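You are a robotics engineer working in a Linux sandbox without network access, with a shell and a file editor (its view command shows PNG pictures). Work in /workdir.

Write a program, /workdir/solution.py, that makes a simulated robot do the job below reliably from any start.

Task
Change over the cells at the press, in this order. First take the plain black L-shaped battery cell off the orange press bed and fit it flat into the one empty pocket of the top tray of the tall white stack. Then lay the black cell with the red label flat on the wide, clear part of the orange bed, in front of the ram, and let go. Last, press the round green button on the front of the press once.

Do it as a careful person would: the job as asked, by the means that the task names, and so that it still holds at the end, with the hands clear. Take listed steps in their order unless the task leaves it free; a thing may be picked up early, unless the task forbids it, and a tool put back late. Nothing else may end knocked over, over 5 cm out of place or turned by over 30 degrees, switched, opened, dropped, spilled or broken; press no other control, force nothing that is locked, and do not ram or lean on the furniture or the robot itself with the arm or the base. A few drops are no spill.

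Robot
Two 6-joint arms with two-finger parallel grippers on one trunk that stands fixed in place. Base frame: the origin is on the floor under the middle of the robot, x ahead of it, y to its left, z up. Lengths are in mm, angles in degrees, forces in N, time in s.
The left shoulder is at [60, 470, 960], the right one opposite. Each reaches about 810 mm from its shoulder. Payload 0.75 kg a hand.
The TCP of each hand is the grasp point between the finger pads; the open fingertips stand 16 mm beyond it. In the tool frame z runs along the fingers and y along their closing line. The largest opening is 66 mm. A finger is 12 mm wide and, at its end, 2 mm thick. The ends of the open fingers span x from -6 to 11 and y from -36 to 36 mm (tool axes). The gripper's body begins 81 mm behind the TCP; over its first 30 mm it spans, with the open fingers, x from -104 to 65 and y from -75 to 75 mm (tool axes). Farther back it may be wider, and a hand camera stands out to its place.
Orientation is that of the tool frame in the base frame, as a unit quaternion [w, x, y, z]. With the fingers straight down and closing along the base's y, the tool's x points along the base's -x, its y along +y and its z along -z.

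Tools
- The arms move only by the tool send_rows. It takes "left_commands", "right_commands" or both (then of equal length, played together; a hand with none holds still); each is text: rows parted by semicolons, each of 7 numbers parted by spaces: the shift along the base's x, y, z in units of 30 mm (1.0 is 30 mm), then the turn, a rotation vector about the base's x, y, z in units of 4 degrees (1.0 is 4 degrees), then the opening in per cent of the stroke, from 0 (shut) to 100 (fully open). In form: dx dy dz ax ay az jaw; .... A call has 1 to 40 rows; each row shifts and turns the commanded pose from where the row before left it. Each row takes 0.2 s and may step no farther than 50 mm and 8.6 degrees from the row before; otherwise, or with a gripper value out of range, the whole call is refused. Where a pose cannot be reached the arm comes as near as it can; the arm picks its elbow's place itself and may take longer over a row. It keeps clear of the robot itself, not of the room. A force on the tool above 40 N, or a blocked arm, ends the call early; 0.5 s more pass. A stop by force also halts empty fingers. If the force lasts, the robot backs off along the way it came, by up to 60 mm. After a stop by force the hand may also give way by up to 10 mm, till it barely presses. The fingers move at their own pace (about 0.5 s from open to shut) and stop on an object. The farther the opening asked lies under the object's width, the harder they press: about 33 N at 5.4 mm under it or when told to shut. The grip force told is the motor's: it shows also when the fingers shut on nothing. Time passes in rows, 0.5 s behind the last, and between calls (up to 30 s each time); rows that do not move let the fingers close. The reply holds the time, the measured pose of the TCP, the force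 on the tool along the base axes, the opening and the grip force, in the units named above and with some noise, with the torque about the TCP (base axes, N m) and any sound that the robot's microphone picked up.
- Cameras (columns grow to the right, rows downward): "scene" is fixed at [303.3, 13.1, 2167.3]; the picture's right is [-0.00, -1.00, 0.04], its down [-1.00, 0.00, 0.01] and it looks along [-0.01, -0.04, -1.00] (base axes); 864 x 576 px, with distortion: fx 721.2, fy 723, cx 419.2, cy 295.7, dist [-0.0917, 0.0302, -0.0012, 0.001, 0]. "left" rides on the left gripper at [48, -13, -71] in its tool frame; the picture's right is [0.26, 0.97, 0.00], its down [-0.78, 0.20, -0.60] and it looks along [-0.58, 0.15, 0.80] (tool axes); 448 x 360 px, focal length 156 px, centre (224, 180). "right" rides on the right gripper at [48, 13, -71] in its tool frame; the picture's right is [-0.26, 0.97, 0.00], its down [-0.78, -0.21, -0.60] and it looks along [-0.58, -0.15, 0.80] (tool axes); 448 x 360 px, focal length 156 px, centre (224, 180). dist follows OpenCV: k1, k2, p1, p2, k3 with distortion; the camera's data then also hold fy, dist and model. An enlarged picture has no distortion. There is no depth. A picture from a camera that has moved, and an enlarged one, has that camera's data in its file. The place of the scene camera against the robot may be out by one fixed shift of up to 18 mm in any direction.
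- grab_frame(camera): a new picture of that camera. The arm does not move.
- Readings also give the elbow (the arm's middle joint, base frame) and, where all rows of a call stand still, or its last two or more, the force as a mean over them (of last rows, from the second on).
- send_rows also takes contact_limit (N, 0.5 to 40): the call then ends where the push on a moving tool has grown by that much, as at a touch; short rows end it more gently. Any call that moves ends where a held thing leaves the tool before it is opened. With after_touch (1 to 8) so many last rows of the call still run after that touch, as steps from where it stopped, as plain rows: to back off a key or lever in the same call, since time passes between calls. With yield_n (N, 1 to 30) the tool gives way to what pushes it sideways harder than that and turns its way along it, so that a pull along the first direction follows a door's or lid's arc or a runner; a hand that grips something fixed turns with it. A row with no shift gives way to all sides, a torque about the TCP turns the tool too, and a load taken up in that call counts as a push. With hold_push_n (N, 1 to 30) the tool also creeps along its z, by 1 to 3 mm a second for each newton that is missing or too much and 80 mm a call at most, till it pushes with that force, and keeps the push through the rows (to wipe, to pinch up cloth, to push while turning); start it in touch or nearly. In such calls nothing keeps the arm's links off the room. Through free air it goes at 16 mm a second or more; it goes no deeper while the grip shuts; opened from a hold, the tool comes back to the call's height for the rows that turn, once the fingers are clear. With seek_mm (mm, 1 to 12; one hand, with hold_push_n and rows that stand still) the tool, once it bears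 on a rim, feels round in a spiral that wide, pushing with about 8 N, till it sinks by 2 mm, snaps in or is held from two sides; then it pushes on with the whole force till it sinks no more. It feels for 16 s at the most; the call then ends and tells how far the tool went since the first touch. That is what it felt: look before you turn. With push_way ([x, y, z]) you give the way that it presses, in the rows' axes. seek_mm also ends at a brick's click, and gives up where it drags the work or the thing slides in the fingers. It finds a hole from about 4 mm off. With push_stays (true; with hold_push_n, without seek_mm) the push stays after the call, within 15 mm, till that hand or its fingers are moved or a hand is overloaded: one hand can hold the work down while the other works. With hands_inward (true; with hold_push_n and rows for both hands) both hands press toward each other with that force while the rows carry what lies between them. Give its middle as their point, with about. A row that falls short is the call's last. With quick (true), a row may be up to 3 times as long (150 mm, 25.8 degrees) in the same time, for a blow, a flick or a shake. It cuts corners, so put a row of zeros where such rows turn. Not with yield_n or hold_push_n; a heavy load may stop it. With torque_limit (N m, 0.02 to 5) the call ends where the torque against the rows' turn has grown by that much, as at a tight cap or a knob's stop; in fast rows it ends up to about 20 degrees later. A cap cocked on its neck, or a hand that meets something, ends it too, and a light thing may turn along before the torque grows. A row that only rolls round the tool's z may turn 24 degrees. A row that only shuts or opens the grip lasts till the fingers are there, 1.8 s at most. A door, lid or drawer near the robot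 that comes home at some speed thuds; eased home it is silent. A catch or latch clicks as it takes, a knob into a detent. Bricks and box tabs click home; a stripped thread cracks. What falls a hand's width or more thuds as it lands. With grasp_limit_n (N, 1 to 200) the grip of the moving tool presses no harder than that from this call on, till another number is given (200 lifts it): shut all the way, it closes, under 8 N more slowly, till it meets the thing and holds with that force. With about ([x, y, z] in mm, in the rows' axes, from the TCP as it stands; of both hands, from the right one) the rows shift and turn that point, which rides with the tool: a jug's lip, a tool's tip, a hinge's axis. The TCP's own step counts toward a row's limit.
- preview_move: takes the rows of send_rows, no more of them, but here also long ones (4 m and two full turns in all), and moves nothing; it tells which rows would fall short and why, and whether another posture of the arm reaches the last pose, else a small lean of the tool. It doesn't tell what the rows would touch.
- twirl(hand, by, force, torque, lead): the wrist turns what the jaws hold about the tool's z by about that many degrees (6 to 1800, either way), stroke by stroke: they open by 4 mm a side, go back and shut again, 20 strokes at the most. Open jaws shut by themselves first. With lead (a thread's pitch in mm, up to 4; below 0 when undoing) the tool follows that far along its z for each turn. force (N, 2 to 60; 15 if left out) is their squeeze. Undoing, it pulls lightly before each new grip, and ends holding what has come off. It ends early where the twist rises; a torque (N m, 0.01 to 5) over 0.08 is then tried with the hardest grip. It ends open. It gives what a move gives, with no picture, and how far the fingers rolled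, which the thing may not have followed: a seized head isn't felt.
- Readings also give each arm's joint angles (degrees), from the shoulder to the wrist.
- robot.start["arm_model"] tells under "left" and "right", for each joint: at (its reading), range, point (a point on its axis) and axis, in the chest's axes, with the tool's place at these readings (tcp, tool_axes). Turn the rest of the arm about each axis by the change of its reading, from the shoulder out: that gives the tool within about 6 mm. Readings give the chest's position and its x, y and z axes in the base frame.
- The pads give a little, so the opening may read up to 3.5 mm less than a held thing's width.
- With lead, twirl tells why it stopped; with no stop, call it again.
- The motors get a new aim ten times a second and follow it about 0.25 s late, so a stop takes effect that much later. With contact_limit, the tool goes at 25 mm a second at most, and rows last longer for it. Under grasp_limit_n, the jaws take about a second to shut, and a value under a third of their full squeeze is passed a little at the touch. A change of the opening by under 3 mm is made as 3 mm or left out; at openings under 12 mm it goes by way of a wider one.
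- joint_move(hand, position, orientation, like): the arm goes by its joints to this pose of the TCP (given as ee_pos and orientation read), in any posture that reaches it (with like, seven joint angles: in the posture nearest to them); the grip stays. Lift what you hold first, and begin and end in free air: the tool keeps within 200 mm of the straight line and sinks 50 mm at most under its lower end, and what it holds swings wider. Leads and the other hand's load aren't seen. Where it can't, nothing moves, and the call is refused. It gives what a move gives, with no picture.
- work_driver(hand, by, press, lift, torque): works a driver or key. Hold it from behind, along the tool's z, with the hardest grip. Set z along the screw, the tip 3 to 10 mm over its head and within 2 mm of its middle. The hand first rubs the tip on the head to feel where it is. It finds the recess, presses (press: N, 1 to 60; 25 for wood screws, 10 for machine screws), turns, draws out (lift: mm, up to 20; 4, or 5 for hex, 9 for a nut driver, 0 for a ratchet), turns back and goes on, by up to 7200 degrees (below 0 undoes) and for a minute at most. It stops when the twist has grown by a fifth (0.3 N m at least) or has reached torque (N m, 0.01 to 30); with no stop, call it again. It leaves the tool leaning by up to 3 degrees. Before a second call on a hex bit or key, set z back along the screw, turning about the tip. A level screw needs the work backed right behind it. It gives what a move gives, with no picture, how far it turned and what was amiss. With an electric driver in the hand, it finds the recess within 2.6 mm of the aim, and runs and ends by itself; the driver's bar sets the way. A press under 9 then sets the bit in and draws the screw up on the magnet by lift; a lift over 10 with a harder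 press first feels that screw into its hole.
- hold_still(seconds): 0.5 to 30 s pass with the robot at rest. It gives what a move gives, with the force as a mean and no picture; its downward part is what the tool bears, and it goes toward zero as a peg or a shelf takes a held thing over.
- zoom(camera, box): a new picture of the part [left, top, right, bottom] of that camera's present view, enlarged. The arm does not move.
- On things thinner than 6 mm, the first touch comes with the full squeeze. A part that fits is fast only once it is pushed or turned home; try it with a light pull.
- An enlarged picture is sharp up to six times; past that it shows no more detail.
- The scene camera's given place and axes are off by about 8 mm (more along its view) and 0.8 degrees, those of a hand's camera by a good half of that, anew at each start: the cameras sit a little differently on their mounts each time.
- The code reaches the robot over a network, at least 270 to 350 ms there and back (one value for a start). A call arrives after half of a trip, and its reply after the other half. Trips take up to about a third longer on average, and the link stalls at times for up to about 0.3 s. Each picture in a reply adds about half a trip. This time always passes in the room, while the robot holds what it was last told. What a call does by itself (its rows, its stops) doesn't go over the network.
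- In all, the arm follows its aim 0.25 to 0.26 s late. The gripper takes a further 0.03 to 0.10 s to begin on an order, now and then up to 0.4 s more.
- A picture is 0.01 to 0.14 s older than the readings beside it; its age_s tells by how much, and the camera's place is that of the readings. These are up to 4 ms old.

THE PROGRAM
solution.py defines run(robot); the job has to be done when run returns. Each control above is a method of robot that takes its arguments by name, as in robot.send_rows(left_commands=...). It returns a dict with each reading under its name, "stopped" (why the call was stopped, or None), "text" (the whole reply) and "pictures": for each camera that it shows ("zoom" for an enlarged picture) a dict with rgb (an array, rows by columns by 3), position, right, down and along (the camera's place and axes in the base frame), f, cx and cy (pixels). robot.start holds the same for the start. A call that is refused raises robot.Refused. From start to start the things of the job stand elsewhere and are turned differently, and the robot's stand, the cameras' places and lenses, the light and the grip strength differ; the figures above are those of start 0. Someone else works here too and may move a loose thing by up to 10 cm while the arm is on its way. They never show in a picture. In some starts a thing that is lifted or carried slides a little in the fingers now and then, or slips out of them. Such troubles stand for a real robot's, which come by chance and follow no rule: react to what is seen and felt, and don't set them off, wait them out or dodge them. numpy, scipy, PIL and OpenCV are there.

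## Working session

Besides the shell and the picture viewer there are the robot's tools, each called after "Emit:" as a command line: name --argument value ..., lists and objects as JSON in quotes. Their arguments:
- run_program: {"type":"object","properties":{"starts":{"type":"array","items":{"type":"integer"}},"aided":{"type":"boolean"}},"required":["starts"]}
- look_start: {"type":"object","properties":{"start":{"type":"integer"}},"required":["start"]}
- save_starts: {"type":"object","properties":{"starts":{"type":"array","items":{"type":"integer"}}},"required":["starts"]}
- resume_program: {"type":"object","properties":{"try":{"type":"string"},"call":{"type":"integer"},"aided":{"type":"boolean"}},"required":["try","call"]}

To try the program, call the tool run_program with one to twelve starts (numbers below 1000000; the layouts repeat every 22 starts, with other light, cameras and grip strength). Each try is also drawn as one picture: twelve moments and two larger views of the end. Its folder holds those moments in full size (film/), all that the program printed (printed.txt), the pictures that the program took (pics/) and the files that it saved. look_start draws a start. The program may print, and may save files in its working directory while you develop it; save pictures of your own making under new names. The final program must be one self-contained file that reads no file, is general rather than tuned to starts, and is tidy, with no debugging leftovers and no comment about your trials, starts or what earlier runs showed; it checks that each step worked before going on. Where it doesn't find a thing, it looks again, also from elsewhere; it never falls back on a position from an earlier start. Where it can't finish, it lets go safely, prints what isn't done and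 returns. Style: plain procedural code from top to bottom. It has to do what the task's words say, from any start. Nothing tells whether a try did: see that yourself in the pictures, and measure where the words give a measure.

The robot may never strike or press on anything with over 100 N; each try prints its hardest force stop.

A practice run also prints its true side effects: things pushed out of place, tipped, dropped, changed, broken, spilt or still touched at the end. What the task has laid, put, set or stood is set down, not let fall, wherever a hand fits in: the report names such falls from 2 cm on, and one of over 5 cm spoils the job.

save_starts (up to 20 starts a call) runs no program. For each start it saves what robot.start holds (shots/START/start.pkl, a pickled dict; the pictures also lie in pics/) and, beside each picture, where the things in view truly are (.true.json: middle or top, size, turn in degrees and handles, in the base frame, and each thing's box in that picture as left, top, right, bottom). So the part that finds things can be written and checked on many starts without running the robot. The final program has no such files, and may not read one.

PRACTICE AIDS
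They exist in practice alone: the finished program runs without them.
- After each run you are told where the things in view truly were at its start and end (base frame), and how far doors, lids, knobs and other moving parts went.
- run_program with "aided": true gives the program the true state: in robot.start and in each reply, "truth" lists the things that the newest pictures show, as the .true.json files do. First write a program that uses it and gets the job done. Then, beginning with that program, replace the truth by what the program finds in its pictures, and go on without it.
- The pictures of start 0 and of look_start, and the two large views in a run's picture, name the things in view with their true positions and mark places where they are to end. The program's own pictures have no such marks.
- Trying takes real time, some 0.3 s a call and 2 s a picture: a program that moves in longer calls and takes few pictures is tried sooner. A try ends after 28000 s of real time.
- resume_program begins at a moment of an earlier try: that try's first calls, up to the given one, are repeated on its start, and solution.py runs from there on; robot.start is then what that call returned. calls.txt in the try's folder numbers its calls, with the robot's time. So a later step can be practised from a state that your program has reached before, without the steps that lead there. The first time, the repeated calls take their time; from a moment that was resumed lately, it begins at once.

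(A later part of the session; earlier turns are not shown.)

Emit:
run_program --starts '[52,53,54,55,56,57,58,59,60,61]' --aided false

```text
start 52: the program ran to its end; ended at 214 s after 83 calls; force stops 0; side effects: none; picture: runs/037_start52/film.png
truly, at the start (base frame, mm): battery cell middle [435.0, 43.0, 877.0], turned 144.0 degrees; top tray middle right pocket top [429.0, 251.0, 860.0], turned -89.0 degrees; red-flagged battery cell middle [390.0, -290.0, 762.0], turned -90.0 degrees; orange press bed top [425.0, 48.0, 875.0], turned -90.0 degrees; green press button middle [368.0, -60.0, 836.0], slid to -0.0 (shut 0.0, open 3.0); cell tabs middle [388.0, 31.0, 878.0], turned to 18.0 degrees (shut 0.0, open 20.0); cell tabs middle [368.0, 219.0, 863.0], turned to 12.7 degrees (shut 0.0, open 20.0); battery cell middle [330.0, 249.0, 862.0], turned -89.0 degrees; press ram middle [529.0, 0.0, 931.0], slid to 0.0 (shut 0.0, open 10.0); press power switch middle [348.0, -70.0, 789.0], turned to 22.0 degrees (shut -22.0, open 22.0); cell tabs middle [427.0, -321.0, 762.0], turned to -0.0 degrees (shut 0.0, open 20.0); caliper thumb wheel middle [439.0, -384.0, 766.0], turned to 38.2 degrees (shut 0.0, open 360.0); digital caliper middle [393.0, -390.0, 763.0], turned -167.0 degrees; caliper slider middle [483.0, -386.0, 769.0], slid to 4.0 (shut 0.0, open 190.0); cell tabs middle [364.0, 343.0, 863.0], turned to 17.4 degrees (shut 0.0, open 20.0); cell tray middle [426.0, 313.0, 861.0], turned -89.0 degrees
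truly, at the end (base frame, mm): battery cell middle [428.0, 251.0, 862.0], turned -89.0 degrees; top tray middle right pocket top [430.0, 251.0, 860.0], turned -89.0 degrees; red-flagged battery cell middle [427.0, 49.0, 877.0], turned -90.0 degrees; orange press bed top [425.0, 48.0, 875.0], turned -90.0 degrees; green press button middle [368.0, -60.0, 836.0], slid to -0.0 (shut 0.0, open 3.0); battery cell middle [327.0, 373.0, 862.0], turned -88.0 degrees; battery cell middle [427.0, 375.0, 862.0], turned -88.0 degrees; cell tabs middle [365.0, 343.0, 863.0], turned to 17.4 degrees (shut 0.0, open 20.0); cell tabs middle [465.0, 346.0, 863.0], turned to 17.4 degrees (shut 0.0, open 20.0); cell tray middle [427.0, 313.0, 861.0], turned -89.0 degrees; cell tray middle [428.0, 313.0, 852.0], turned -88.0 degrees; battery cell middle [526.0, 378.0, 862.0], turned -89.0 degrees; cell tray middle [427.0, 313.0, 842.0], turned -89.0 degrees; cell tray middle [426.0, 313.0, 833.0], turned -89.0 degrees; cell tray middle [426.0, 313.0, 823.0], turned -89.0 degrees; cell tray middle [426.0, 313.0, 814.0], turned -89.0 degrees
truly, parts that move: green press button slides from 0 (shut) to 3 (open) mm: -0 at the start, -0 to 3 on the way, -0 at the end; cell tabs turns from 0 (shut) to 20 (open) degrees: 18 at the start, 18 to 18 on the way, 18 at the end; cell tabs turns from 0 (shut) to 20 (open) degrees: 12.7 at the start, 12.7 to 12.7 on the way, 12.7 at the end; press ram slides from 0 (shut) to 10 (open) mm: 0 at the start, 0 to 0 on the way, 0 at the end; press power switch turns from -22 (shut) to 22 (open) degrees: 22 at the start, 22 to 22 on the way, 22 at the end; cell tabs turns from 0 (shut) to 20 (open) degrees: -0 at the start, -0 to -0 on the way, -0 at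 the end; caliper thumb wheel turns from 0 (shut) to 360 (open) degrees: 38.2 at the start, 38.2 to 38.2 on the way, 38.2 at the end; caliper slider slides from 0 (shut) to 190 (open) mm: 4 at the start, 4 to 4 on the way, 4 at the end
Done.

start 53: the program ran to its end; ended at 213 s after 82 calls; force stops 0; side effects: none; picture: runs/037_start53/film.png
truly, at the start (base frame, mm): battery cell middle [447.0, 58.0, 877.0], turned -135.0 degrees; top tray middle right pocket top [429.0, 251.0, 860.0], turned -89.0 degrees; red-flagged battery cell middle [390.0, -290.0, 762.0], turned -90.0 degrees; orange press bed top [425.0, 48.0, 875.0], turned -90.0 degrees; green press button middle [368.0, -60.0, 836.0], slid to -0.0 (shut 0.0, open 3.0); battery cell middle [330.0, 249.0, 862.0], turned -89.0 degrees; cell tabs middle [368.0, 219.0, 863.0], turned to 12.7 degrees (shut 0.0, open 20.0); cell tabs middle [451.0, 10.0, 878.0], turned to 18.0 degrees (shut 0.0, open 20.0); press ram middle [529.0, 0.0, 931.0], slid to 0.0 (shut 0.0, open 10.0); press power switch middle [348.0, -70.0, 789.0], turned to 22.0 degrees (shut -22.0, open 22.0); cell tabs middle [364.0, 343.0, 863.0], turned to 17.4 degrees (shut 0.0, open 20.0); battery cell middle [327.0, 373.0, 862.0], turned -88.0 degrees; cell tray middle [426.0, 313.0, 861.0], turned -89.0 degrees; cell tray middle [426.0, 313.0, 852.0], turned -89.0 degrees; cell tray middle [426.0, 313.0, 842.0], turned -89.0 degrees; cell tray middle [426.0, 313.0, 833.0], turned -89.0 degrees
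truly, at the end (base frame, mm): battery cell middle [428.0, 253.0, 862.0], turned -89.0 degrees; top tray middle right pocket top [430.0, 251.0, 860.0], turned -89.0 degrees; red-flagged battery cell middle [424.0, 47.0, 877.0], turned -90.0 degrees; orange press bed top [425.0, 48.0, 875.0], turned -90.0 degrees; green press button middle [368.0, -60.0, 836.0], slid to -0.0 (shut 0.0, open 3.0); battery cell middle [327.0, 373.0, 862.0], turned -89.0 degrees; battery cell middle [426.0, 375.0, 862.0], turned -88.0 degrees; cell tabs middle [365.0, 343.0, 863.0], turned to 17.4 degrees (shut 0.0, open 20.0); cell tabs middle [464.0, 345.0, 863.0], turned to 17.4 degrees (shut 0.0, open 20.0); cell tray middle [428.0, 313.0, 861.0], turned -89.0 degrees; digital caliper middle [393.0, -389.0, 763.0], turned -167.0 degrees; cell tray middle [428.0, 313.0, 852.0], turned -88.0 degrees; battery cell middle [525.0, 377.0, 862.0], turned -89.0 degrees; cell tray middle [427.0, 313.0, 842.0], turned -88.0 degrees; caliper thumb wheel middle [439.0, -384.0, 766.0], turned to 38.2 degrees (shut 0.0, open 360.0); cell tray middle [426.0, 313.0, 833.0], turned -89.0 degrees
truly, parts that move: green press button slides from 0 (shut) to 3 (open) mm: -0 at the start, -0 to 3 on the way, -0 at the end; cell tabs turns from 0 (shut) to 20 (open) degrees: 12.7 at the start, 12.7 to 12.7 on the way, 12.7 at the end; cell tabs turns from 0 (shut) to 20 (open) degrees: 18 at the start, 18 to 18 on the way, 18 at the end; press ram slides from 0 (shut) to 10 (open) mm: 0 at the start, 0 to 0 on the way, 0 at the end; press power switch turns from -22 (shut) to 22 (open) degrees: 22 at the start, 22 to 22 on the way, 22 at the end; cell tabs turns from 0 (shut) to 20 (open) degrees: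 17.4 at the start, 17.4 to 17.4 on the way, 17.4 at the end; cell tabs turns from 0 (shut) to 20 (open) degrees: 17.4 at the start, 17.4 to 17.4 on the way, 17.4 at the end; cell tabs turns from 0 (shut) to 20 (open) degrees: 17.4 at the start, 17.4 to 17.4 on the way, 17.4 at the end
Done.

start 54: the program ran to its end; ended at 282 s after 116 calls; force stops 0; side effects: cell spare tipped; cell spare was dropped, not set down; cell spare doesn't lie flat; picture: runs/037_start54/film.png
truly, at the start (base frame, mm): battery cell middle [417.0, 66.0, 877.0], turned -16.0 degrees; top tray middle right pocket top [429.0, 251.0, 860.0], turned -89.0 degrees; red-flagged battery cell middle [390.0, -290.0, 762.0], turned -90.0 degrees; orange press bed top [425.0, 48.0, 875.0], turned -90.0 degrees; green press button middle [368.0, -60.0, 836.0], slid to -0.0 (shut 0.0, open 3.0); cell tabs middle [368.0, 219.0, 863.0], turned to 12.7 degrees (shut 0.0, open 20.0); battery cell middle [330.0, 249.0, 862.0], turned -89.0 degrees; cell tabs middle [457.0, 93.0, 878.0], turned to 18.0 degrees (shut 0.0, open 20.0); counter reset button middle [371.0, -8.0, 836.0], slid to -0.0 (shut 0.0, open 2.0); press ram middle [529.0, 0.0, 931.0], slid to 0.0 (shut 0.0, open 10.0); cell tray middle [426.0, 313.0, 861.0], turned -89.0 degrees; cell tabs middle [364.0, 343.0, 863.0], turned to 17.4 degrees (shut 0.0, open 20.0); cell tray middle [426.0, 313.0, 852.0], turned -89.0 degrees; battery cell middle [528.0, 253.0, 862.0], turned -89.0 degrees; cell tray middle [426.0, 313.0, 842.0], turned -89.0 degrees; press power switch middle [348.0, -70.0, 789.0], turned to 22.0 degrees (shut -22.0, open 22.0)
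truly, at the end (base frame, mm): battery cell middle [428.0, 251.0, 862.0], turned -89.0 degrees; top tray middle right pocket top [430.0, 251.0, 860.0], turned -89.0 degrees; red-flagged battery cell middle [381.0, -213.0, 769.0], turned 30.0 degrees; orange press bed top [425.0, 48.0, 875.0], turned -90.0 degrees; green press button middle [368.0, -60.0, 836.0], slid to -0.0 (shut 0.0, open 3.0); battery cell middle [327.0, 372.0, 862.0], turned -88.0 degrees; battery cell middle [426.0, 375.0, 862.0], turned -88.0 degrees; cell tabs middle [365.0, 343.0, 863.0], turned to 17.3 degrees (shut 0.0, open 20.0); cell tabs middle [464.0, 345.0, 863.0], turned to 17.3 degrees (shut 0.0, open 20.0); cell tray middle [427.0, 313.0, 861.0], turned -89.0 degrees; battery cell middle [525.0, 377.0, 862.0], turned -89.0 degrees; cell tray middle [427.0, 312.0, 852.0], turned -89.0 degrees; cell tray middle [426.0, 313.0, 842.0], turned -89.0 degrees; cell tray middle [426.0, 313.0, 833.0], turned -89.0 degrees; digital caliper middle [393.0, -390.0, 763.0], turned -167.0 degrees; cell tray middle [426.0, 313.0, 823.0], turned -89.0 degrees
truly, parts that move: green press button slides from 0 (shut) to 3 (open) mm: -0 at the start, -0 to -0 on the way, -0 at the end; cell tabs turns from 0 (shut) to 20 (open) degrees: 12.7 at the start, 12.7 to 12.7 on the way, 12.7 at the end; cell tabs turns from 0 (shut) to 20 (open) degrees: 18 at the start, 18 to 18 on the way, 18 at the end; counter reset button slides from 0 (shut) to 2 (open) mm: -0 at the start, -0 to -0 on the way, -0 at the end; press ram slides from 0 (shut) to 10 (open) mm: 0 at the start, 0 to 0 on the way, 0 at the end; cell tabs turns from 0 (shut) to 20 (open) degrees: 17.4 at the start, 17.3 to 17.4 on the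 way, 17.3 at the end; press power switch turns from -22 (shut) to 22 (open) degrees: 22 at the start, 22 to 22 on the way, 22 at the end; cell tabs turns from 0 (shut) to 20 (open) degrees: -0 at the start, -0 to -0 on the way, -0 at the end
Not done: the red-label cell and the button, as the cell could not be laid on the bed.

start 55: the program ran to its end; ended at 153 s after 53 calls; force stops 1, the hardest at 46 N; side effects: none; picture: runs/037_start55/film.png
truly, at the start (base frame, mm): battery cell middle [415.0, 53.0, 877.0], turned -115.0 degrees; top tray middle right pocket top [429.0, 251.0, 860.0], turned -89.0 degrees; red-flagged battery cell middle [390.0, -290.0, 762.0], turned -90.0 degrees; orange press bed top [425.0, 48.0, 875.0], turned -90.0 degrees; green press button middle [368.0, -60.0, 836.0], slid to -0.0 (shut 0.0, open 3.0); cell tabs middle [368.0, 219.0, 863.0], turned to 12.7 degrees (shut 0.0, open 20.0); battery cell middle [330.0, 249.0, 862.0], turned -89.0 degrees; cell tabs middle [436.0, 9.0, 878.0], turned to 18.0 degrees (shut 0.0, open 20.0); press ram middle [529.0, 0.0, 931.0], slid to 0.0 (shut 0.0, open 10.0); press power switch middle [348.0, -70.0, 789.0], turned to 22.0 degrees (shut -22.0, open 22.0); cell tray middle [426.0, 313.0, 861.0], turned -89.0 degrees; cell tabs middle [364.0, 343.0, 863.0], turned to 17.4 degrees (shut 0.0, open 20.0); cell tray middle [426.0, 313.0, 852.0], turned -89.0 degrees; battery cell middle [528.0, 253.0, 862.0], turned -89.0 degrees; cell tray middle [426.0, 313.0, 842.0], turned -89.0 degrees; battery cell middle [327.0, 372.0, 862.0], turned -89.0 degrees
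truly, at the end (base frame, mm): battery cell middle [450.0, 161.0, 806.0], turned 81.0 degrees; top tray middle right pocket top [429.0, 251.0, 860.0], turned -89.0 degrees; red-flagged battery cell middle [390.0, -290.0, 762.0], turned -90.0 degrees; orange press bed top [425.0, 48.0, 875.0], turned -90.0 degrees; green press button middle [368.0, -60.0, 836.0], slid to -0.0 (shut 0.0, open 3.0); battery cell middle [327.0, 373.0, 862.0], turned -89.0 degrees; battery cell middle [426.0, 375.0, 862.0], turned -88.0 degrees; cell tabs middle [364.0, 343.0, 863.0], turned to 17.0 degrees (shut 0.0, open 20.0); cell tabs middle [463.0, 346.0, 863.0], turned to 17.0 degrees (shut 0.0, open 20.0); cell tray middle [426.0, 313.0, 861.0], turned -89.0 degrees; cell tray middle [426.0, 313.0, 852.0], turned -89.0 degrees; battery cell middle [525.0, 377.0, 862.0], turned -89.0 degrees; cell tray middle [426.0, 313.0, 842.0], turned -89.0 degrees; cell tray middle [426.0, 313.0, 833.0], turned -89.0 degrees; cell tray middle [426.0, 313.0, 823.0], turned -89.0 degrees; cell tray middle [426.0, 313.0, 814.0], turned -89.0 degrees
truly, parts that move: green press button slides from 0 (shut) to 3 (open) mm: -0 at the start, -0 to -0 on the way, -0 at the end; cell tabs turns from 0 (shut) to 20 (open) degrees: 12.7 at the start, 12.3 to 12.7 on the way, 12.3 at the end; cell tabs turns from 0 (shut) to 20 (open) degrees: 18 at the start, 18 to 18 on the way, 18 at the end; press ram slides from 0 (shut) to 10 (open) mm: 0 at the start, 0 to 0 on the way, 0 at the end; press power switch turns from -22 (shut) to 22 (open) degrees: 22 at the start, 22 to 22 on the way, 22 at the end; cell tabs turns from 0 (shut) to 20 (open) degrees: 17.4 at the start, 17.1 to 17.4 on the way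, 17.1 at the end; cell tabs turns from 0 (shut) to 20 (open) degrees: 17.4 at the start, 17 to 17.4 on the way, 17 at the end; cell tabs turns from 0 (shut) to 20 (open) degrees: 16.5 at the start, 16.1 to 16.5 on the way, 16.1 at the end
Not done: all three steps, as the plain cell could not be brought into its pocket.

start 56: the program ran to its end; ended at 224 s after 86 calls; force stops 0; side effects: none; picture: runs/037_start56/film.png
truly, at the start (base frame, mm): battery cell middle [424.0, 54.0, 877.0], turned 12.0 degrees; top tray middle right pocket top [429.0, 251.0, 860.0], turned -89.0 degrees; red-flagged battery cell middle [390.0, -290.0, 762.0], turned -90.0 degrees; orange press bed top [425.0, 48.0, 875.0], turned -90.0 degrees; green press button middle [368.0, -60.0, 836.0], slid to -0.0 (shut 0.0, open 3.0); battery cell middle [330.0, 249.0, 862.0], turned -89.0 degrees; cell tabs middle [368.0, 219.0, 863.0], turned to 12.7 degrees (shut 0.0, open 20.0); cell tabs middle [447.0, 96.0, 878.0], turned to 18.0 degrees (shut 0.0, open 20.0); press ram middle [529.0, 0.0, 931.0], slid to 0.0 (shut 0.0, open 10.0); press power switch middle [348.0, -70.0, 789.0], turned to 22.0 degrees (shut -22.0, open 22.0); cell tabs middle [427.0, -321.0, 762.0], turned to -0.0 degrees (shut 0.0, open 20.0); battery cell middle [327.0, 372.0, 862.0], turned -89.0 degrees; cell tray middle [426.0, 313.0, 861.0], turned -89.0 degrees; cell tray middle [426.0, 313.0, 852.0], turned -89.0 degrees; cell tray middle [426.0, 313.0, 842.0], turned -89.0 degrees; cell tray middle [426.0, 313.0, 833.0], turned -89.0 degrees
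truly, at the end (base frame, mm): battery cell middle [429.0, 252.0, 862.0], turned -89.0 degrees; top tray middle right pocket top [430.0, 251.0, 860.0], turned -89.0 degrees; red-flagged battery cell middle [428.0, 45.0, 877.0], turned -90.0 degrees; orange press bed top [425.0, 48.0, 875.0], turned -90.0 degrees; green press button middle [368.0, -60.0, 836.0], slid to -0.0 (shut 0.0, open 3.0); battery cell middle [327.0, 373.0, 862.0], turned -89.0 degrees; battery cell middle [426.0, 375.0, 862.0], turned -89.0 degrees; cell tabs middle [364.0, 343.0, 863.0], turned to 17.4 degrees (shut 0.0, open 20.0); cell tabs middle [463.0, 345.0, 863.0], turned to 17.4 degrees (shut 0.0, open 20.0); cell tray middle [427.0, 313.0, 861.0], turned -89.0 degrees; digital caliper middle [393.0, -390.0, 763.0], turned -167.0 degrees; battery cell middle [525.0, 377.0, 862.0], turned -89.0 degrees; cell tray middle [428.0, 312.0, 852.0], turned -88.0 degrees; cell tray middle [427.0, 313.0, 842.0], turned -88.0 degrees; caliper thumb wheel middle [439.0, -384.0, 766.0], turned to 38.2 degrees (shut 0.0, open 360.0); cell tray middle [426.0, 313.0, 833.0], turned -89.0 degrees
truly, parts that move: green press button slides from 0 (shut) to 3 (open) mm: -0 at the start, -0 to 3 on the way, -0 at the end; cell tabs turns from 0 (shut) to 20 (open) degrees: 12.7 at the start, 12.7 to 12.7 on the way, 12.7 at the end; cell tabs turns from 0 (shut) to 20 (open) degrees: 18 at the start, 18 to 18 on the way, 18 at the end; press ram slides from 0 (shut) to 10 (open) mm: 0 at the start, 0 to 0 on the way, 0 at the end; press power switch turns from -22 (shut) to 22 (open) degrees: 22 at the start, 22 to 22 on the way, 22 at the end; cell tabs turns from 0 (shut) to 20 (open) degrees: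 -0 at the start, -0 to -0 on the way, -0 at the end; cell tabs turns from 0 (shut) to 20 (open) degrees: 17.4 at the start, 17.4 to 17.4 on the way, 17.4 at the end; caliper thumb wheel turns from 0 (shut) to 360 (open) degrees: 38.2 at the start, 38.2 to 38.2 on the way, 38.2 at the end
Done.

start 57: the program ran to its end; ended at 267 s after 101 calls; force stops 0; side effects: none; picture: runs/037_start57/film.png
truly, at the start (base frame, mm): battery cell middle [405.0, 38.0, 877.0], turned 24.0 degrees; top tray middle right pocket top [429.0, 251.0, 860.0], turned -89.0 degrees; red-flagged battery cell middle [390.0, -290.0, 762.0], turned -90.0 degrees; orange press bed top [425.0, 48.0, 875.0], turned -90.0 degrees; green press button middle [368.0, -60.0, 836.0], slid to -0.0 (shut 0.0, open 3.0); cell tabs middle [418.0, 84.0, 878.0], turned to 18.0 degrees (shut 0.0, open 20.0); cell tabs middle [368.0, 219.0, 863.0], turned to 12.7 degrees (shut 0.0, open 20.0); battery cell middle [330.0, 249.0, 862.0], turned -89.0 degrees; press ram middle [529.0, 0.0, 931.0], slid to 0.0 (shut 0.0, open 10.0); cell tray middle [426.0, 313.0, 861.0], turned -89.0 degrees; cell tabs middle [364.0, 343.0, 863.0], turned to 17.4 degrees (shut 0.0, open 20.0); cell tray middle [426.0, 313.0, 852.0], turned -89.0 degrees; battery cell middle [528.0, 253.0, 862.0], turned -89.0 degrees; cell tray middle [426.0, 313.0, 842.0], turned -89.0 degrees; cell tray middle [426.0, 313.0, 833.0], turned -89.0 degrees; battery cell middle [327.0, 372.0, 862.0], turned -89.0 degrees
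truly, at the end (base frame, mm): battery cell middle [429.0, 251.0, 862.0], turned -89.0 degrees; top tray middle right pocket top [431.0, 251.0, 860.0], turned -89.0 degrees; red-flagged battery cell middle [423.0, 50.0, 877.0], turned -90.0 degrees; orange press bed top [425.0, 48.0, 875.0], turned -90.0 degrees; green press button middle [368.0, -60.0, 836.0], slid to -0.0 (shut 0.0, open 3.0); battery cell middle [327.0, 373.0, 862.0], turned -89.0 degrees; battery cell middle [426.0, 375.0, 862.0], turned -89.0 degrees; cell tabs middle [365.0, 343.0, 863.0], turned to 17.4 degrees (shut 0.0, open 20.0); cell tabs middle [464.0, 345.0, 863.0], turned to 17.4 degrees (shut 0.0, open 20.0); cell tray middle [428.0, 313.0, 861.0], turned -89.0 degrees; cell tray middle [428.0, 313.0, 852.0], turned -88.0 degrees; battery cell middle [525.0, 377.0, 862.0], turned -89.0 degrees; cell tray middle [427.0, 313.0, 842.0], turned -88.0 degrees; cell tray middle [426.0, 313.0, 833.0], turned -89.0 degrees; cell tray middle [426.0, 313.0, 823.0], turned -89.0 degrees; digital caliper middle [393.0, -390.0, 763.0], turned -167.0 degrees
truly, parts that move: green press button slides from 0 (shut) to 3 (open) mm: -0 at the start, -0 to 2.8 on the way, -0 at the end; cell tabs turns from 0 (shut) to 20 (open) degrees: 18 at the start, 18 to 18 on the way, 18 at the end; cell tabs turns from 0 (shut) to 20 (open) degrees: 12.7 at the start, 12.7 to 12.7 on the way, 12.7 at the end; press ram slides from 0 (shut) to 10 (open) mm: 0 at the start, 0 to 0 on the way, 0 at the end; cell tabs turns from 0 (shut) to 20 (open) degrees: 17.4 at the start, 17.4 to 17.4 on the way, 17.4 at the end; press power switch turns from -22 (shut) to 22 (open) degrees: 22 at the start, 22 to 22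 on the way, 22 at the end; cell tabs turns from 0 (shut) to 20 (open) degrees: 17.4 at the start, 17.4 to 17.4 on the way, 17.4 at the end; cell tabs turns from 0 (shut) to 20 (open) degrees: 16.5 at the start, 16.5 to 16.5 on the way, 16.5 at the end
Done.

start 58: the program ran to its end; ended at 251 s after 99 calls; force stops 0; side effects: none; picture: runs/037_start58/film.png
truly, at the start (base frame, mm): battery cell middle [432.0, 38.0, 877.0], turned -110.0 degrees; top tray middle right pocket top [429.0, 251.0, 860.0], turned -89.0 degrees; red-flagged battery cell middle [390.0, -290.0, 762.0], turned -90.0 degrees; orange press bed top [425.0, 48.0, 875.0], turned -90.0 degrees; green press button middle [368.0, -60.0, 836.0], slid to -0.0 (shut 0.0, open 3.0); cell tabs middle [368.0, 219.0, 863.0], turned to 12.7 degrees (shut 0.0, open 20.0); battery cell middle [330.0, 249.0, 862.0], turned -89.0 degrees; cell tabs middle [456.0, -4.0, 878.0], turned to 18.0 degrees (shut 0.0, open 20.0); counter reset button middle [371.0, -8.0, 836.0], slid to -0.0 (shut 0.0, open 2.0); press ram middle [529.0, 0.0, 931.0], slid to 0.0 (shut 0.0, open 10.0); press power switch middle [348.0, -70.0, 789.0], turned to 22.0 degrees (shut -22.0, open 22.0); cell tray middle [426.0, 313.0, 861.0], turned -89.0 degrees; cell tabs middle [364.0, 343.0, 863.0], turned to 17.4 degrees (shut 0.0, open 20.0); cell tray middle [426.0, 313.0, 852.0], turned -89.0 degrees; battery cell middle [528.0, 253.0, 862.0], turned -89.0 degrees; cell tray middle [426.0, 313.0, 842.0], turned -89.0 degrees
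truly, at the end (base frame, mm): battery cell middle [429.0, 252.0, 862.0], turned -89.0 degrees; top tray middle right pocket top [431.0, 251.0, 860.0], turned -89.0 degrees; red-flagged battery cell middle [424.0, 47.0, 877.0], turned -90.0 degrees; orange press bed top [425.0, 48.0, 875.0], turned -90.0 degrees; green press button middle [368.0, -60.0, 836.0], slid to -0.0 (shut 0.0, open 3.0); battery cell middle [328.0, 373.0, 862.0], turned -89.0 degrees; battery cell middle [426.0, 375.0, 862.0], turned -88.0 degrees; cell tabs middle [365.0, 343.0, 863.0], turned to 17.4 degrees (shut 0.0, open 20.0); cell tabs middle [464.0, 346.0, 863.0], turned to 17.4 degrees (shut 0.0, open 20.0); cell tray middle [428.0, 313.0, 861.0], turned -89.0 degrees; battery cell middle [525.0, 377.0, 862.0], turned -88.0 degrees; cell tray middle [428.0, 313.0, 852.0], turned -88.0 degrees; cell tray middle [427.0, 313.0, 842.0], turned -88.0 degrees; cell tray middle [426.0, 313.0, 833.0], turned -89.0 degrees; cell tray middle [426.0, 313.0, 823.0], turned -89.0 degrees; digital caliper middle [393.0, -390.0, 763.0], turned -167.0 degrees
truly, parts that move: green press button slides from 0 (shut) to 3 (open) mm: -0 at the start, -0 to 3 on the way, -0 at the end; cell tabs turns from 0 (shut) to 20 (open) degrees: 12.7 at the start, 12.7 to 12.7 on the way, 12.7 at the end; cell tabs turns from 0 (shut) to 20 (open) degrees: 18 at the start, 18 to 18 on the way, 18 at the end; counter reset button slides from 0 (shut) to 2 (open) mm: -0 at the start, -0 to -0 on the way, -0 at the end; press ram slides from 0 (shut) to 10 (open) mm: 0 at the start, 0 to 0 on the way, 0 at the end; press power switch turns from -22 (shut) to 22 (open) degrees: 22 at the start, 22 to 22 on the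 way, 22 at the end; cell tabs turns from 0 (shut) to 20 (open) degrees: 17.4 at the start, 17.4 to 17.4 on the way, 17.4 at the end; cell tabs turns from 0 (shut) to 20 (open) degrees: 17.4 at the start, 17.4 to 17.4 on the way, 17.4 at the end
Done.

start 59: the program ran to its end; ended at 232 s after 95 calls; force stops 0; side effects: none; picture: runs/037_start59/film.png
truly, at the start (base frame, mm): battery cell middle [427.0, 64.0, 877.0], turned -113.0 degrees; red-flagged battery cell middle [390.0, -290.0, 762.0], turned -90.0 degrees; orange press bed top [425.0, 48.0, 875.0], turned -90.0 degrees; green press button middle [368.0, -60.0, 836.0], slid to -0.0 (shut 0.0, open 3.0); cell tabs middle [368.0, 219.0, 863.0], turned to 12.7 degrees (shut 0.0, open 20.0); battery cell middle [330.0, 249.0, 862.0], turned -89.0 degrees; cell tabs middle [449.0, 21.0, 878.0], turned to 18.0 degrees (shut 0.0, open 20.0); press ram middle [529.0, 0.0, 931.0], slid to 0.0 (shut 0.0, open 10.0); press power switch middle [348.0, -70.0, 789.0], turned to 22.0 degrees (shut -22.0, open 22.0); cell tray middle [426.0, 313.0, 861.0], turned -89.0 degrees; cell tabs middle [364.0, 343.0, 863.0], turned to 17.4 degrees (shut 0.0, open 20.0); cell tray middle [426.0, 313.0, 852.0], turned -89.0 degrees; battery cell middle [528.0, 253.0, 862.0], turned -89.0 degrees; cell tray middle [426.0, 313.0, 842.0], turned -89.0 degrees; battery cell middle [327.0, 372.0, 862.0], turned -89.0 degrees; cell tray middle [426.0, 313.0, 833.0], turned -89.0 degrees
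truly, at the end (base frame, mm): battery cell middle [429.0, 249.0, 862.0], turned -89.0 degrees; top tray middle right pocket top [431.0, 250.0, 860.0], turned -89.0 degrees; red-flagged battery cell middle [424.0, 45.0, 877.0], turned -91.0 degrees; orange press bed top [425.0, 48.0, 875.0], turned -90.0 degrees; green press button middle [368.0, -60.0, 836.0], slid to -0.0 (shut 0.0, open 3.0); battery cell middle [329.0, 371.0, 862.0], turned -88.0 degrees; battery cell middle [427.0, 374.0, 862.0], turned -88.0 degrees; cell tabs middle [367.0, 342.0, 863.0], turned to 17.4 degrees (shut 0.0, open 20.0); cell tabs middle [465.0, 344.0, 863.0], turned to 17.4 degrees (shut 0.0, open 20.0); battery cell middle [526.0, 377.0, 862.0], turned -88.0 degrees; cell tray middle [428.0, 312.0, 861.0], turned -89.0 degrees; cell tray middle [428.0, 312.0, 852.0], turned -88.0 degrees; cell tray middle [427.0, 313.0, 842.0], turned -88.0 degrees; cell tray middle [426.0, 313.0, 833.0], turned -89.0 degrees; digital caliper middle [393.0, -390.0, 763.0], turned -167.0 degrees; cell tray middle [426.0, 313.0, 823.0], turned -89.0 degrees
truly, parts that move: green press button slides from 0 (shut) to 3 (open) mm: -0 at the start, -0 to 3 on the way, -0 at the end; cell tabs turns from 0 (shut) to 20 (open) degrees: 12.7 at the start, 12.7 to 12.7 on the way, 12.7 at the end; cell tabs turns from 0 (shut) to 20 (open) degrees: 18 at the start, 18 to 18 on the way, 18 at the end; press ram slides from 0 (shut) to 10 (open) mm: 0 at the start, 0 to 0 on the way, 0 at the end; press power switch turns from -22 (shut) to 22 (open) degrees: 22 at the start, 22 to 22 on the way, 22 at the end; cell tabs turns from 0 (shut) to 20 (open) degrees: 17.4 at the start, 17.4 to 17.4 on the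 way, 17.4 at the end; cell tabs turns from 0 (shut) to 20 (open) degrees: 17.4 at the start, 17.4 to 17.4 on the way, 17.4 at the end; cell tabs turns from 0 (shut) to 20 (open) degrees: 17.4 at the start, 17.4 to 17.4 on the way, 17.4 at the end
Done.

start 60: the program ran to its end; ended at 346 s after 135 calls; force stops 0; side effects: none; picture: runs/037_start60/film.png
truly, at the start (base frame, mm): battery cell middle [421.0, 62.0, 877.0], turned -7.0 degrees; top tray middle right pocket top [429.0, 251.0, 860.0], turned -89.0 degrees; red-flagged battery cell middle [390.0, -290.0, 762.0], turned -90.0 degrees; orange press bed top [425.0, 48.0, 875.0], turned -90.0 degrees; green press button middle [368.0, -60.0, 836.0], slid to -0.0 (shut 0.0, open 3.0); counter reset button middle [371.0, -8.0, 836.0], slid to -0.0 (shut 0.0, open 2.0); cell tabs middle [368.0, 219.0, 863.0], turned to 12.7 degrees (shut 0.0, open 20.0); battery cell middle [330.0, 249.0, 862.0], turned -89.0 degrees; press power switch middle [348.0, -70.0, 789.0], turned to 22.0 degrees (shut -22.0, open 22.0); press ram middle [529.0, 0.0, 931.0], slid to 0.0 (shut 0.0, open 10.0); cell tabs middle [364.0, 343.0, 863.0], turned to 17.4 degrees (shut 0.0, open 20.0); cell tray middle [426.0, 313.0, 861.0], turned -89.0 degrees; battery cell middle [327.0, 372.0, 862.0], turned -89.0 degrees; cell tray middle [426.0, 313.0, 852.0], turned -89.0 degrees; cell tray middle [426.0, 313.0, 842.0], turned -89.0 degrees; battery cell middle [528.0, 253.0, 862.0], turned -89.0 degrees
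truly, at the end (base frame, mm): battery cell middle [430.0, 252.0, 862.0], turned -88.0 degrees; top tray middle right pocket top [432.0, 251.0, 860.0], turned -88.0 degrees; red-flagged battery cell middle [424.0, 46.0, 877.0], turned -90.0 degrees; orange press bed top [425.0, 48.0, 875.0], turned -90.0 degrees; green press button middle [368.0, -60.0, 836.0], slid to -0.0 (shut 0.0, open 3.0); battery cell middle [329.0, 371.0, 862.0], turned -88.0 degrees; battery cell middle [428.0, 374.0, 862.0], turned -88.0 degrees; cell tabs middle [367.0, 342.0, 863.0], turned to 17.3 degrees (shut 0.0, open 20.0); cell tabs middle [466.0, 345.0, 863.0], turned to 17.3 degrees (shut 0.0, open 20.0); battery cell middle [527.0, 377.0, 862.0], turned -88.0 degrees; cell tray middle [429.0, 312.0, 861.0], turned -88.0 degrees; cell tray middle [429.0, 312.0, 852.0], turned -88.0 degrees; cell tray middle [428.0, 313.0, 842.0], turned -88.0 degrees; cell tray middle [427.0, 312.0, 833.0], turned -89.0 degrees; cell tray middle [426.0, 313.0, 823.0], turned -89.0 degrees; digital caliper middle [393.0, -390.0, 763.0], turned -167.0 degrees
truly, parts that move: green press button slides from 0 (shut) to 3 (open) mm: -0 at the start, -0 to 3 on the way, -0 at the end; counter reset button slides from 0 (shut) to 2 (open) mm: -0 at the start, -0 to -0 on the way, -0 at the end; cell tabs turns from 0 (shut) to 20 (open) degrees: 12.7 at the start, 12.7 to 12.7 on the way, 12.7 at the end; press power switch turns from -22 (shut) to 22 (open) degrees: 22 at the start, 22 to 22 on the way, 22 at the end; press ram slides from 0 (shut) to 10 (open) mm: 0 at the start, 0 to 0 on the way, 0 at the end; cell tabs turns from 0 (shut) to 20 (open) degrees: 17.4 at the start, 17.4 to 17.4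 on the way, 17.4 at the end; cell tabs turns from 0 (shut) to 20 (open) degrees: 17.4 at the start, 17.3 to 17.4 on the way, 17.3 at the end; cell tabs turns from 0 (shut) to 20 (open) degrees: 17.4 at the start, 17.4 to 17.4 on the way, 17.4 at the end
Done.

start 61: the program ran to its end; ended at 213 s after 83 calls; force stops 0; side effects: none; picture: runs/037_start61/film.png
truly, at the start (base frame, mm): battery cell middle [440.0, 56.0, 877.0], turned -153.0 degrees; top tray middle right pocket top [429.0, 251.0, 860.0], turned -89.0 degrees; red-flagged battery cell middle [390.0, -290.0, 762.0], turned -90.0 degrees; orange press bed top [425.0, 48.0, 875.0], turned -90.0 degrees; green press button middle [368.0, -60.0, 836.0], slid to -0.0 (shut 0.0, open 3.0); cell tabs middle [368.0, 219.0, 863.0], turned to 12.7 degrees (shut 0.0, open 20.0); battery cell middle [330.0, 249.0, 862.0], turned -89.0 degrees; cell tabs middle [429.0, 9.0, 878.0], turned to 18.0 degrees (shut 0.0, open 20.0); cell tabs middle [364.0, 343.0, 863.0], turned to 17.4 degrees (shut 0.0, open 20.0); counter reset button middle [371.0, -8.0, 836.0], slid to -0.0 (shut 0.0, open 2.0); cell tray middle [426.0, 313.0, 861.0], turned -89.0 degrees; cell tray middle [426.0, 313.0, 852.0], turned -89.0 degrees; press power switch middle [348.0, -70.0, 789.0], turned to 22.0 degrees (shut -22.0, open 22.0); battery cell middle [327.0, 372.0, 862.0], turned -89.0 degrees; cell tray middle [426.0, 313.0, 842.0], turned -89.0 degrees; cell tray middle [426.0, 313.0, 833.0], turned -89.0 degrees
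truly, at the end (base frame, mm): battery cell middle [428.0, 250.0, 862.0], turned -89.0 degrees; top tray middle right pocket top [430.0, 251.0, 860.0], turned -89.0 degrees; red-flagged battery cell middle [425.0, 42.0, 877.0], turned -90.0 degrees; orange press bed top [425.0, 48.0, 875.0], turned -90.0 degrees; green press button middle [368.0, -60.0, 836.0], slid to -0.0 (shut 0.0, open 3.0); battery cell middle [327.0, 372.0, 862.0], turned -89.0 degrees; battery cell middle [426.0, 375.0, 862.0], turned -89.0 degrees; cell tabs middle [365.0, 343.0, 863.0], turned to 17.4 degrees (shut 0.0, open 20.0); cell tabs middle [464.0, 345.0, 863.0], turned to 17.4 degrees (shut 0.0, open 20.0); cell tray middle [427.0, 313.0, 861.0], turned -89.0 degrees; battery cell middle [525.0, 377.0, 862.0], turned -89.0 degrees; cell tray middle [428.0, 312.0, 852.0], turned -88.0 degrees; cell tray middle [426.0, 313.0, 842.0], turned -89.0 degrees; digital caliper middle [393.0, -390.0, 763.0], turned -167.0 degrees; cell tray middle [426.0, 313.0, 833.0], turned -89.0 degrees; cell tray middle [426.0, 313.0, 823.0], turned -89.0 degrees
truly, parts that move: green press button slides from 0 (shut) to 3 (open) mm: -0 at the start, -0 to 2.9 on the way, -0 at the end; cell tabs turns from 0 (shut) to 20 (open) degrees: 12.7 at the start, 12.7 to 12.7 on the way, 12.7 at the end; cell tabs turns from 0 (shut) to 20 (open) degrees: 18 at the start, 18 to 18 on the way, 18 at the end; cell tabs turns from 0 (shut) to 20 (open) degrees: 17.4 at the start, 17.4 to 17.4 on the way, 17.4 at the end; counter reset button slides from 0 (shut) to 2 (open) mm: -0 at the start, -0 to -0 on the way, -0 at the end; press power switch turns from -22 (shut) to 22 (open) degrees: 22 at the start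, 22 to 22 on the way, 22 at the end; press ram slides from 0 (shut) to 10 (open) mm: 0 at the start, 0 to 0 on the way, 0 at the end; cell tabs turns from 0 (shut) to 20 (open) degrees: 17.4 at the start, 17.4 to 17.4 on the way, 17.4 at the end
Done.
```

View /workdir/runs/037_start55/film.png

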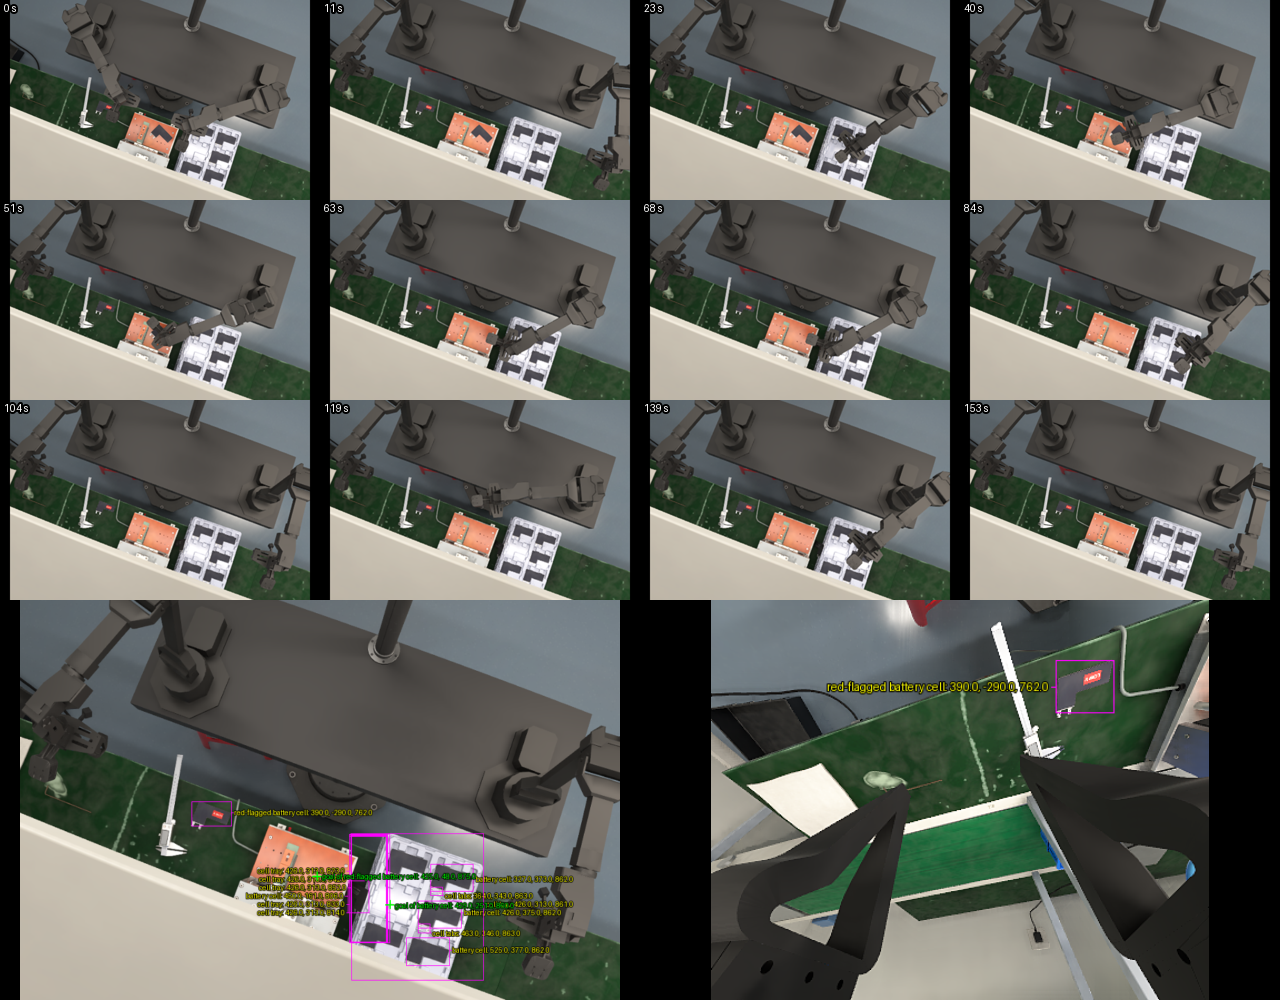

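View /workdir/runs/037_start54/film.png

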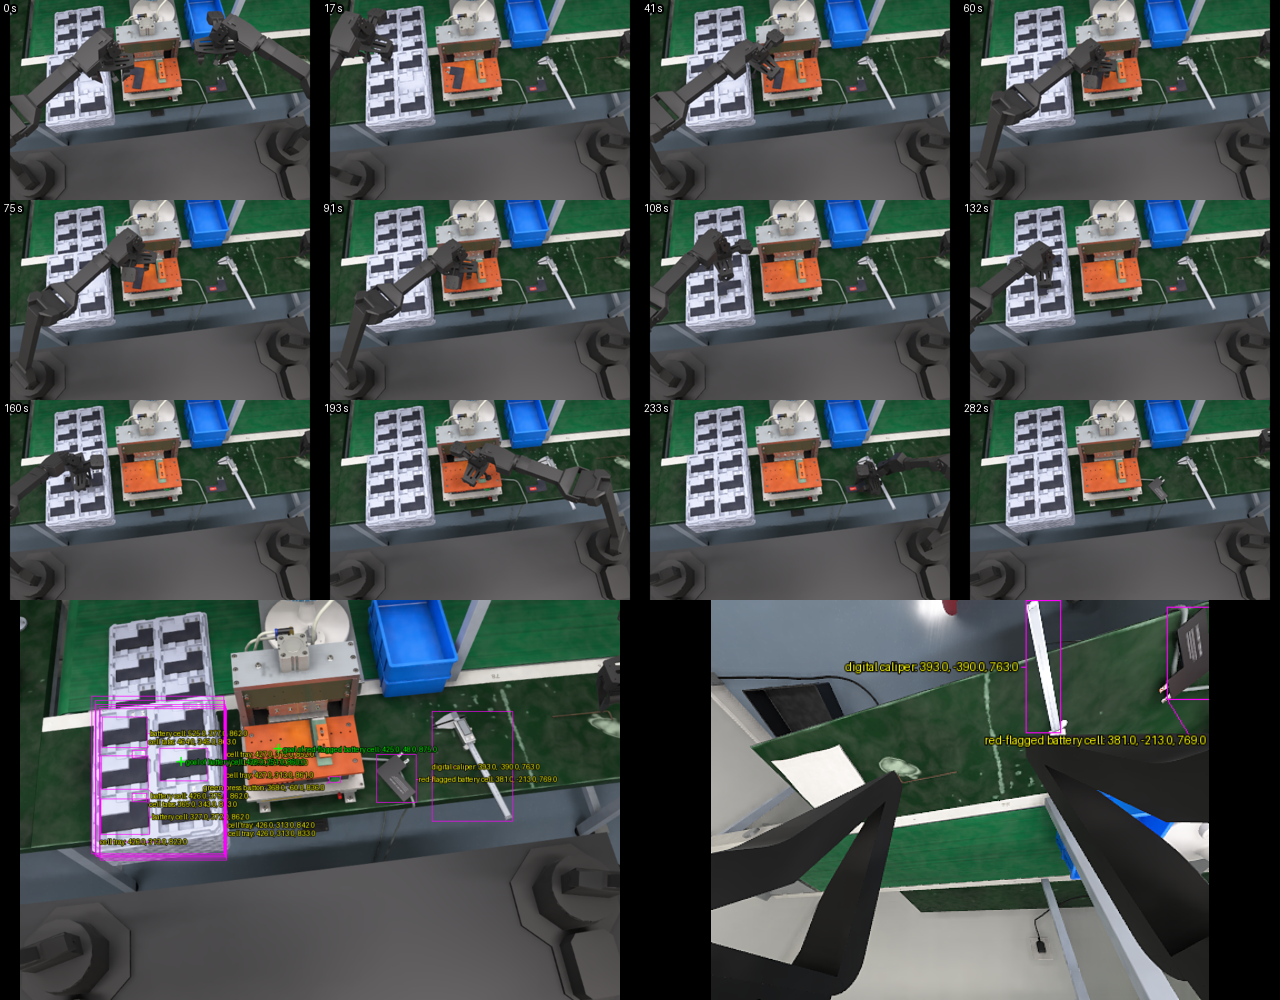

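```bash
cd /workdir; cut -c1-220 runs/037_start55/calls.txt; ls runs/037_start55/pics | grep png
```

```text
1 5.5 s send_rows
2 11.0 s send_rows
3 11.3 s zoom
4 11.8 s zoom
5 17.1 s send_rows
6 17.4 s zoom
7 22.8 s send_rows
8 23.1 s zoom
9 29.6 s send_rows
10 29.9 s zoom
11 39.6 s send_rows
12 40.0 s zoom
13 45.5 s send_rows
14 45.9 s zoom
15 48.1 s send_rows
16 48.4 s zoom
17 50.7 s send_rows
18 51.0 s zoom
19 53.2 s send_rows
20 53.5 s zoom
21 55.8 s send_rows
22 57.4 s send_rows
23 59.6 s send_rows
24 62.9 s send_rows
25 64.6 s send_rows
26 66.8 s send_rows
27 68.5 s send_rows
28 76.7 s send_rows
29 77.0 s zoom
30 78.8 s zoom
31 83.9 s send_rows
32 84.2 s zoom
33 91.3 s send_rows
34 91.6 s zoom
35 95.2 s send_rows
36 95.5 s zoom
37 103.6 s send_rows
38 103.9 s zoom
39 105.8 s zoom
40 110.9 s send_rows
41 111.3 s zoom
42 118.9 s send_rows
43 119.2 s zoom
44 122.6 s send_rows
45 122.9 s zoom
46 131.8 s send_rows
47 132.1 s zoom
48 133.9 s zoom
49 139.1 s send_rows
50 139.4 s zoom
51 145.3 s send_rows
52 145.6 s zoom
53 153.2 s send_rows
000_left.png
000_right.png
000_scene.png
005_zoom.png
006_zoom.png
009_zoom.png
012_zoom.png
015_zoom.png
018_zoom.png
021_zoom.png
023_zoom.png
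026_zoom.png
028_zoom.png
041_zoom.png
042_zoom.png
045_zoom.png
048_zoom.png
050_zoom.png
053_zoom.png
054_zoom.png
057_zoom.png
060_zoom.png
062_zoom.png
065_zoom.png
066_zoom.png
069_zoom.png
071_zoom.png
```

```bash
cd /workdir; cp solution.py dev/final_037.py; cat > solution.py <<'E'
def run(robot):
    print(robot.start.get("stopped"))
    print(robot.start["text"][:1800])
    robot.grab_frame(camera="left")
    robot.grab_frame(camera="scene")
E
ls runs/037_start55/film; cat dev/t26.py; cat dev/wrap.py
```

```text
00_0s.png
01_11s.png
02_23s.png
03_40s.png
04_51s.png
05_63s.png
06_68s.png
07_84s.png
08_104s.png
09_119s.png
10_139s.png
11_153s.png
import glob,re,sys
for d in sorted(sum([glob.glob(f'runs/{r}_*') for r in sys.argv[1:]],[])):
    try: L=open(d+'/trace.txt').read().split('\n')
    except Exception: continue
    plan=None;last=None;grip=None;T={int(x.split()[0]):float(x.split()[1]) for x in open(d+'/calls.txt') if x[0].isdigit()}
    for i,l in enumerate(L):
        w=l.split()
        if len(w)<2: continue
        if w[1]=='plan_grip': plan=w[-3:]
        if w[1]=='measure_cell' and w[2]!='None': cell=[float(x) for x in re.findall(r'-?\d+\.\d*',l.split('[')[1].split(']')[0])]
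        if w[1].startswith('move'):
            b=re.findall(r'\[([^\]]*)\]',l); last=([float(x) for x in b[0].split()],[float(x) for x in b[1].split()],0,w[2])
        if w[1].startswith('set_opening') and w[2]=='0' and plan:
            grip=dict(run=d[5:],call=w[0],arm=last[3],plan=plan,w=w[3],f=w[4],t=T[int(w[0])],z=round(last[0][2]+last[1][2]-cell[2],1),tilt=[round(a-b,1) for a,b in zip(last[0][4:],cell[4:])]);plan=None;slip=''
        if w[0]=='STOP' and 'left the tool' in l and grip:
            n=[x for x in L[i:i+4] if ' move' in x][0]; b=re.findall(r'\[([^\]]*)\]',n)
            p=[round(float(x)+float(y)) for x,y in zip(b[0].split()[:3],b[1].split()[:3])]
            slip='SLIP row %s dt %.1f at %s'%(w[5],T[int(w[1])]-grip['t'],p)
        if grip and (w[1]=='put' or w[1]=='pick' and w[2]=='False'):
            print(*[grip[k] for k in('run','call','arm')],','.join(grip['plan']),'w',grip['w'],'f',grip['f'],'z',grip['z'],w[1],w[2],slip); grip=None
# ---- development wrapper: records all calls and traces the steps
import pickle as _pk, time as _tm, traceback as _tb
np.set_printoptions(precision=1, suppress=True, linewidth=200)
_LOG = []; _OUT = []
def _say(*a):
    _OUT.append(' '.join(str(x) for x in a))
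class _Rec:
    def __init__(s, r): s.r = r; s.start = r.start; s.Refused = r.Refused
    def __getattr__(s, n):
        def f(**k):
            out = getattr(s.r, n)(**k)
            _LOG.append((n, k, out))
            if out.get('stopped'): _say('  STOP', len(_LOG), out['stopped'])
            for l in out.get('text', '').split('\n'):
                if 'sound' in l.lower() or 'heard' in l.lower(): _say('  SOUND', len(_LOG), l[:200])
            return out
        return f
def _p(f):
    if f is None: return None
    return np.r_[f[:3, 3], heading(f), np.degrees(f[:2, 2]) * np.sign(f[2, 2])]
def _hook(name, show):
    old = globals()[name]
    def f(*a, **k):
        out = old(*a, **k)
        try: _say('%3d %s' % (len(_LOG), name + ('@%.0f' % a[0]['reply']['clock'] if name in ('move', 'set_opening') else '')), show(out, *a, **k))
        except Exception as e: _say(name, 'hook failed', repr(e))
        return out
    globals()[name] = f
_FITS = []
_fit = fit
def fit(picture, image, edges, guess, doubt):
    out = _fit(picture, image, edges, guess, doubt)
    _FITS.append((len(_LOG), dict(picture), edges, guess, out)); return out
_lf = lambda: '%.2f/%d' % _FITS[-1][4][1:]
_hook('find_bed', lambda o, p: o and _p(o['pose']))
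_hook('match_tray', lambda o, *a: (_p(o['pose']), o['pocket'][:2], round(o['score'], 2)))
_hook('match_cell', lambda o, p, g, *a: (g['name'], _p(o[0]), round(o[1], 2)))
_hook('fix', lambda o, arm, p, g, anew=False: (g['name'], o, arm['error'], 'edges' in g and '%.2f/%d' % max((f[4][1:] for f in _FITS[-(6 if anew else 1):]), key=lambda r: r[1])))
_hook('measure_cell', lambda o, *a: (_p(o), _lf()))
_hook('calibrate_camera', lambda o, arm, *a: (arm['calibrated'], arm['mount'][:3, 3], _lf()))
_hook('plan_grip', lambda o, *a: (round(o[0], 1), o[2], _p(o[3]), o[4]))
_hook('move', lambda o, arm, *g, touch=False, **k: (arm['hand'][0] + 'T' * bool(touch), _p(g[-1] @ pose(TIP)), 'miss', difference(g[-1], true_pose(arm)), 'w', float(reading(arm, 'grip_width')), 'e%d' % reading(arm, 'joint angles')[3], 'F', reading(arm, 'contact_force').round()))
_hook('set_opening', lambda o, arm, w: (w, float(reading(arm, 'grip_width')), float(reading(arm, 'gripper_force'))))
_hook('pick', lambda o, *a: o is not None)
_hook('put', lambda o, *a: o)
_hook('lies_in_pocket', lambda o, c, p: (bool(o), _p(inv(p) @ c)))
_hook('lies_on_bed', lambda o, c, p: (bool(o), _p(inv(p) @ c)))
_hook('measure_button', lambda o, arm, g: (o is not None and (inv(g) @ o)[:3, 3], _lf()))
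_hook('counter_changed', lambda o, a, b: (bool(o), int(a.sum()), int(b.sum())))
_hook('press_button', lambda o, *a: o)
_run = run
def run(robot):
    t = _tm.process_time()
    try: _run(_Rec(robot))
    except Exception: _say(_tb.format_exc()); print(_tb.format_exc()[-900:])
    finally:
        _say('cpu', _tm.process_time() - t)
        if type(robot).__name__ != 'Replay':
            _pk.dump((robot.start, _LOG), open('log.pkl', 'wb'))
            open('trace.txt', 'w').write('\n'.join(_OUT).replace('array(', '').replace('np.float64', '').replace('np.True_', 'True').replace(',', '').replace("'", '').replace('(', '').replace(')', '').replace('   ', ' ').replace('  ', ' ') + '\n')
```

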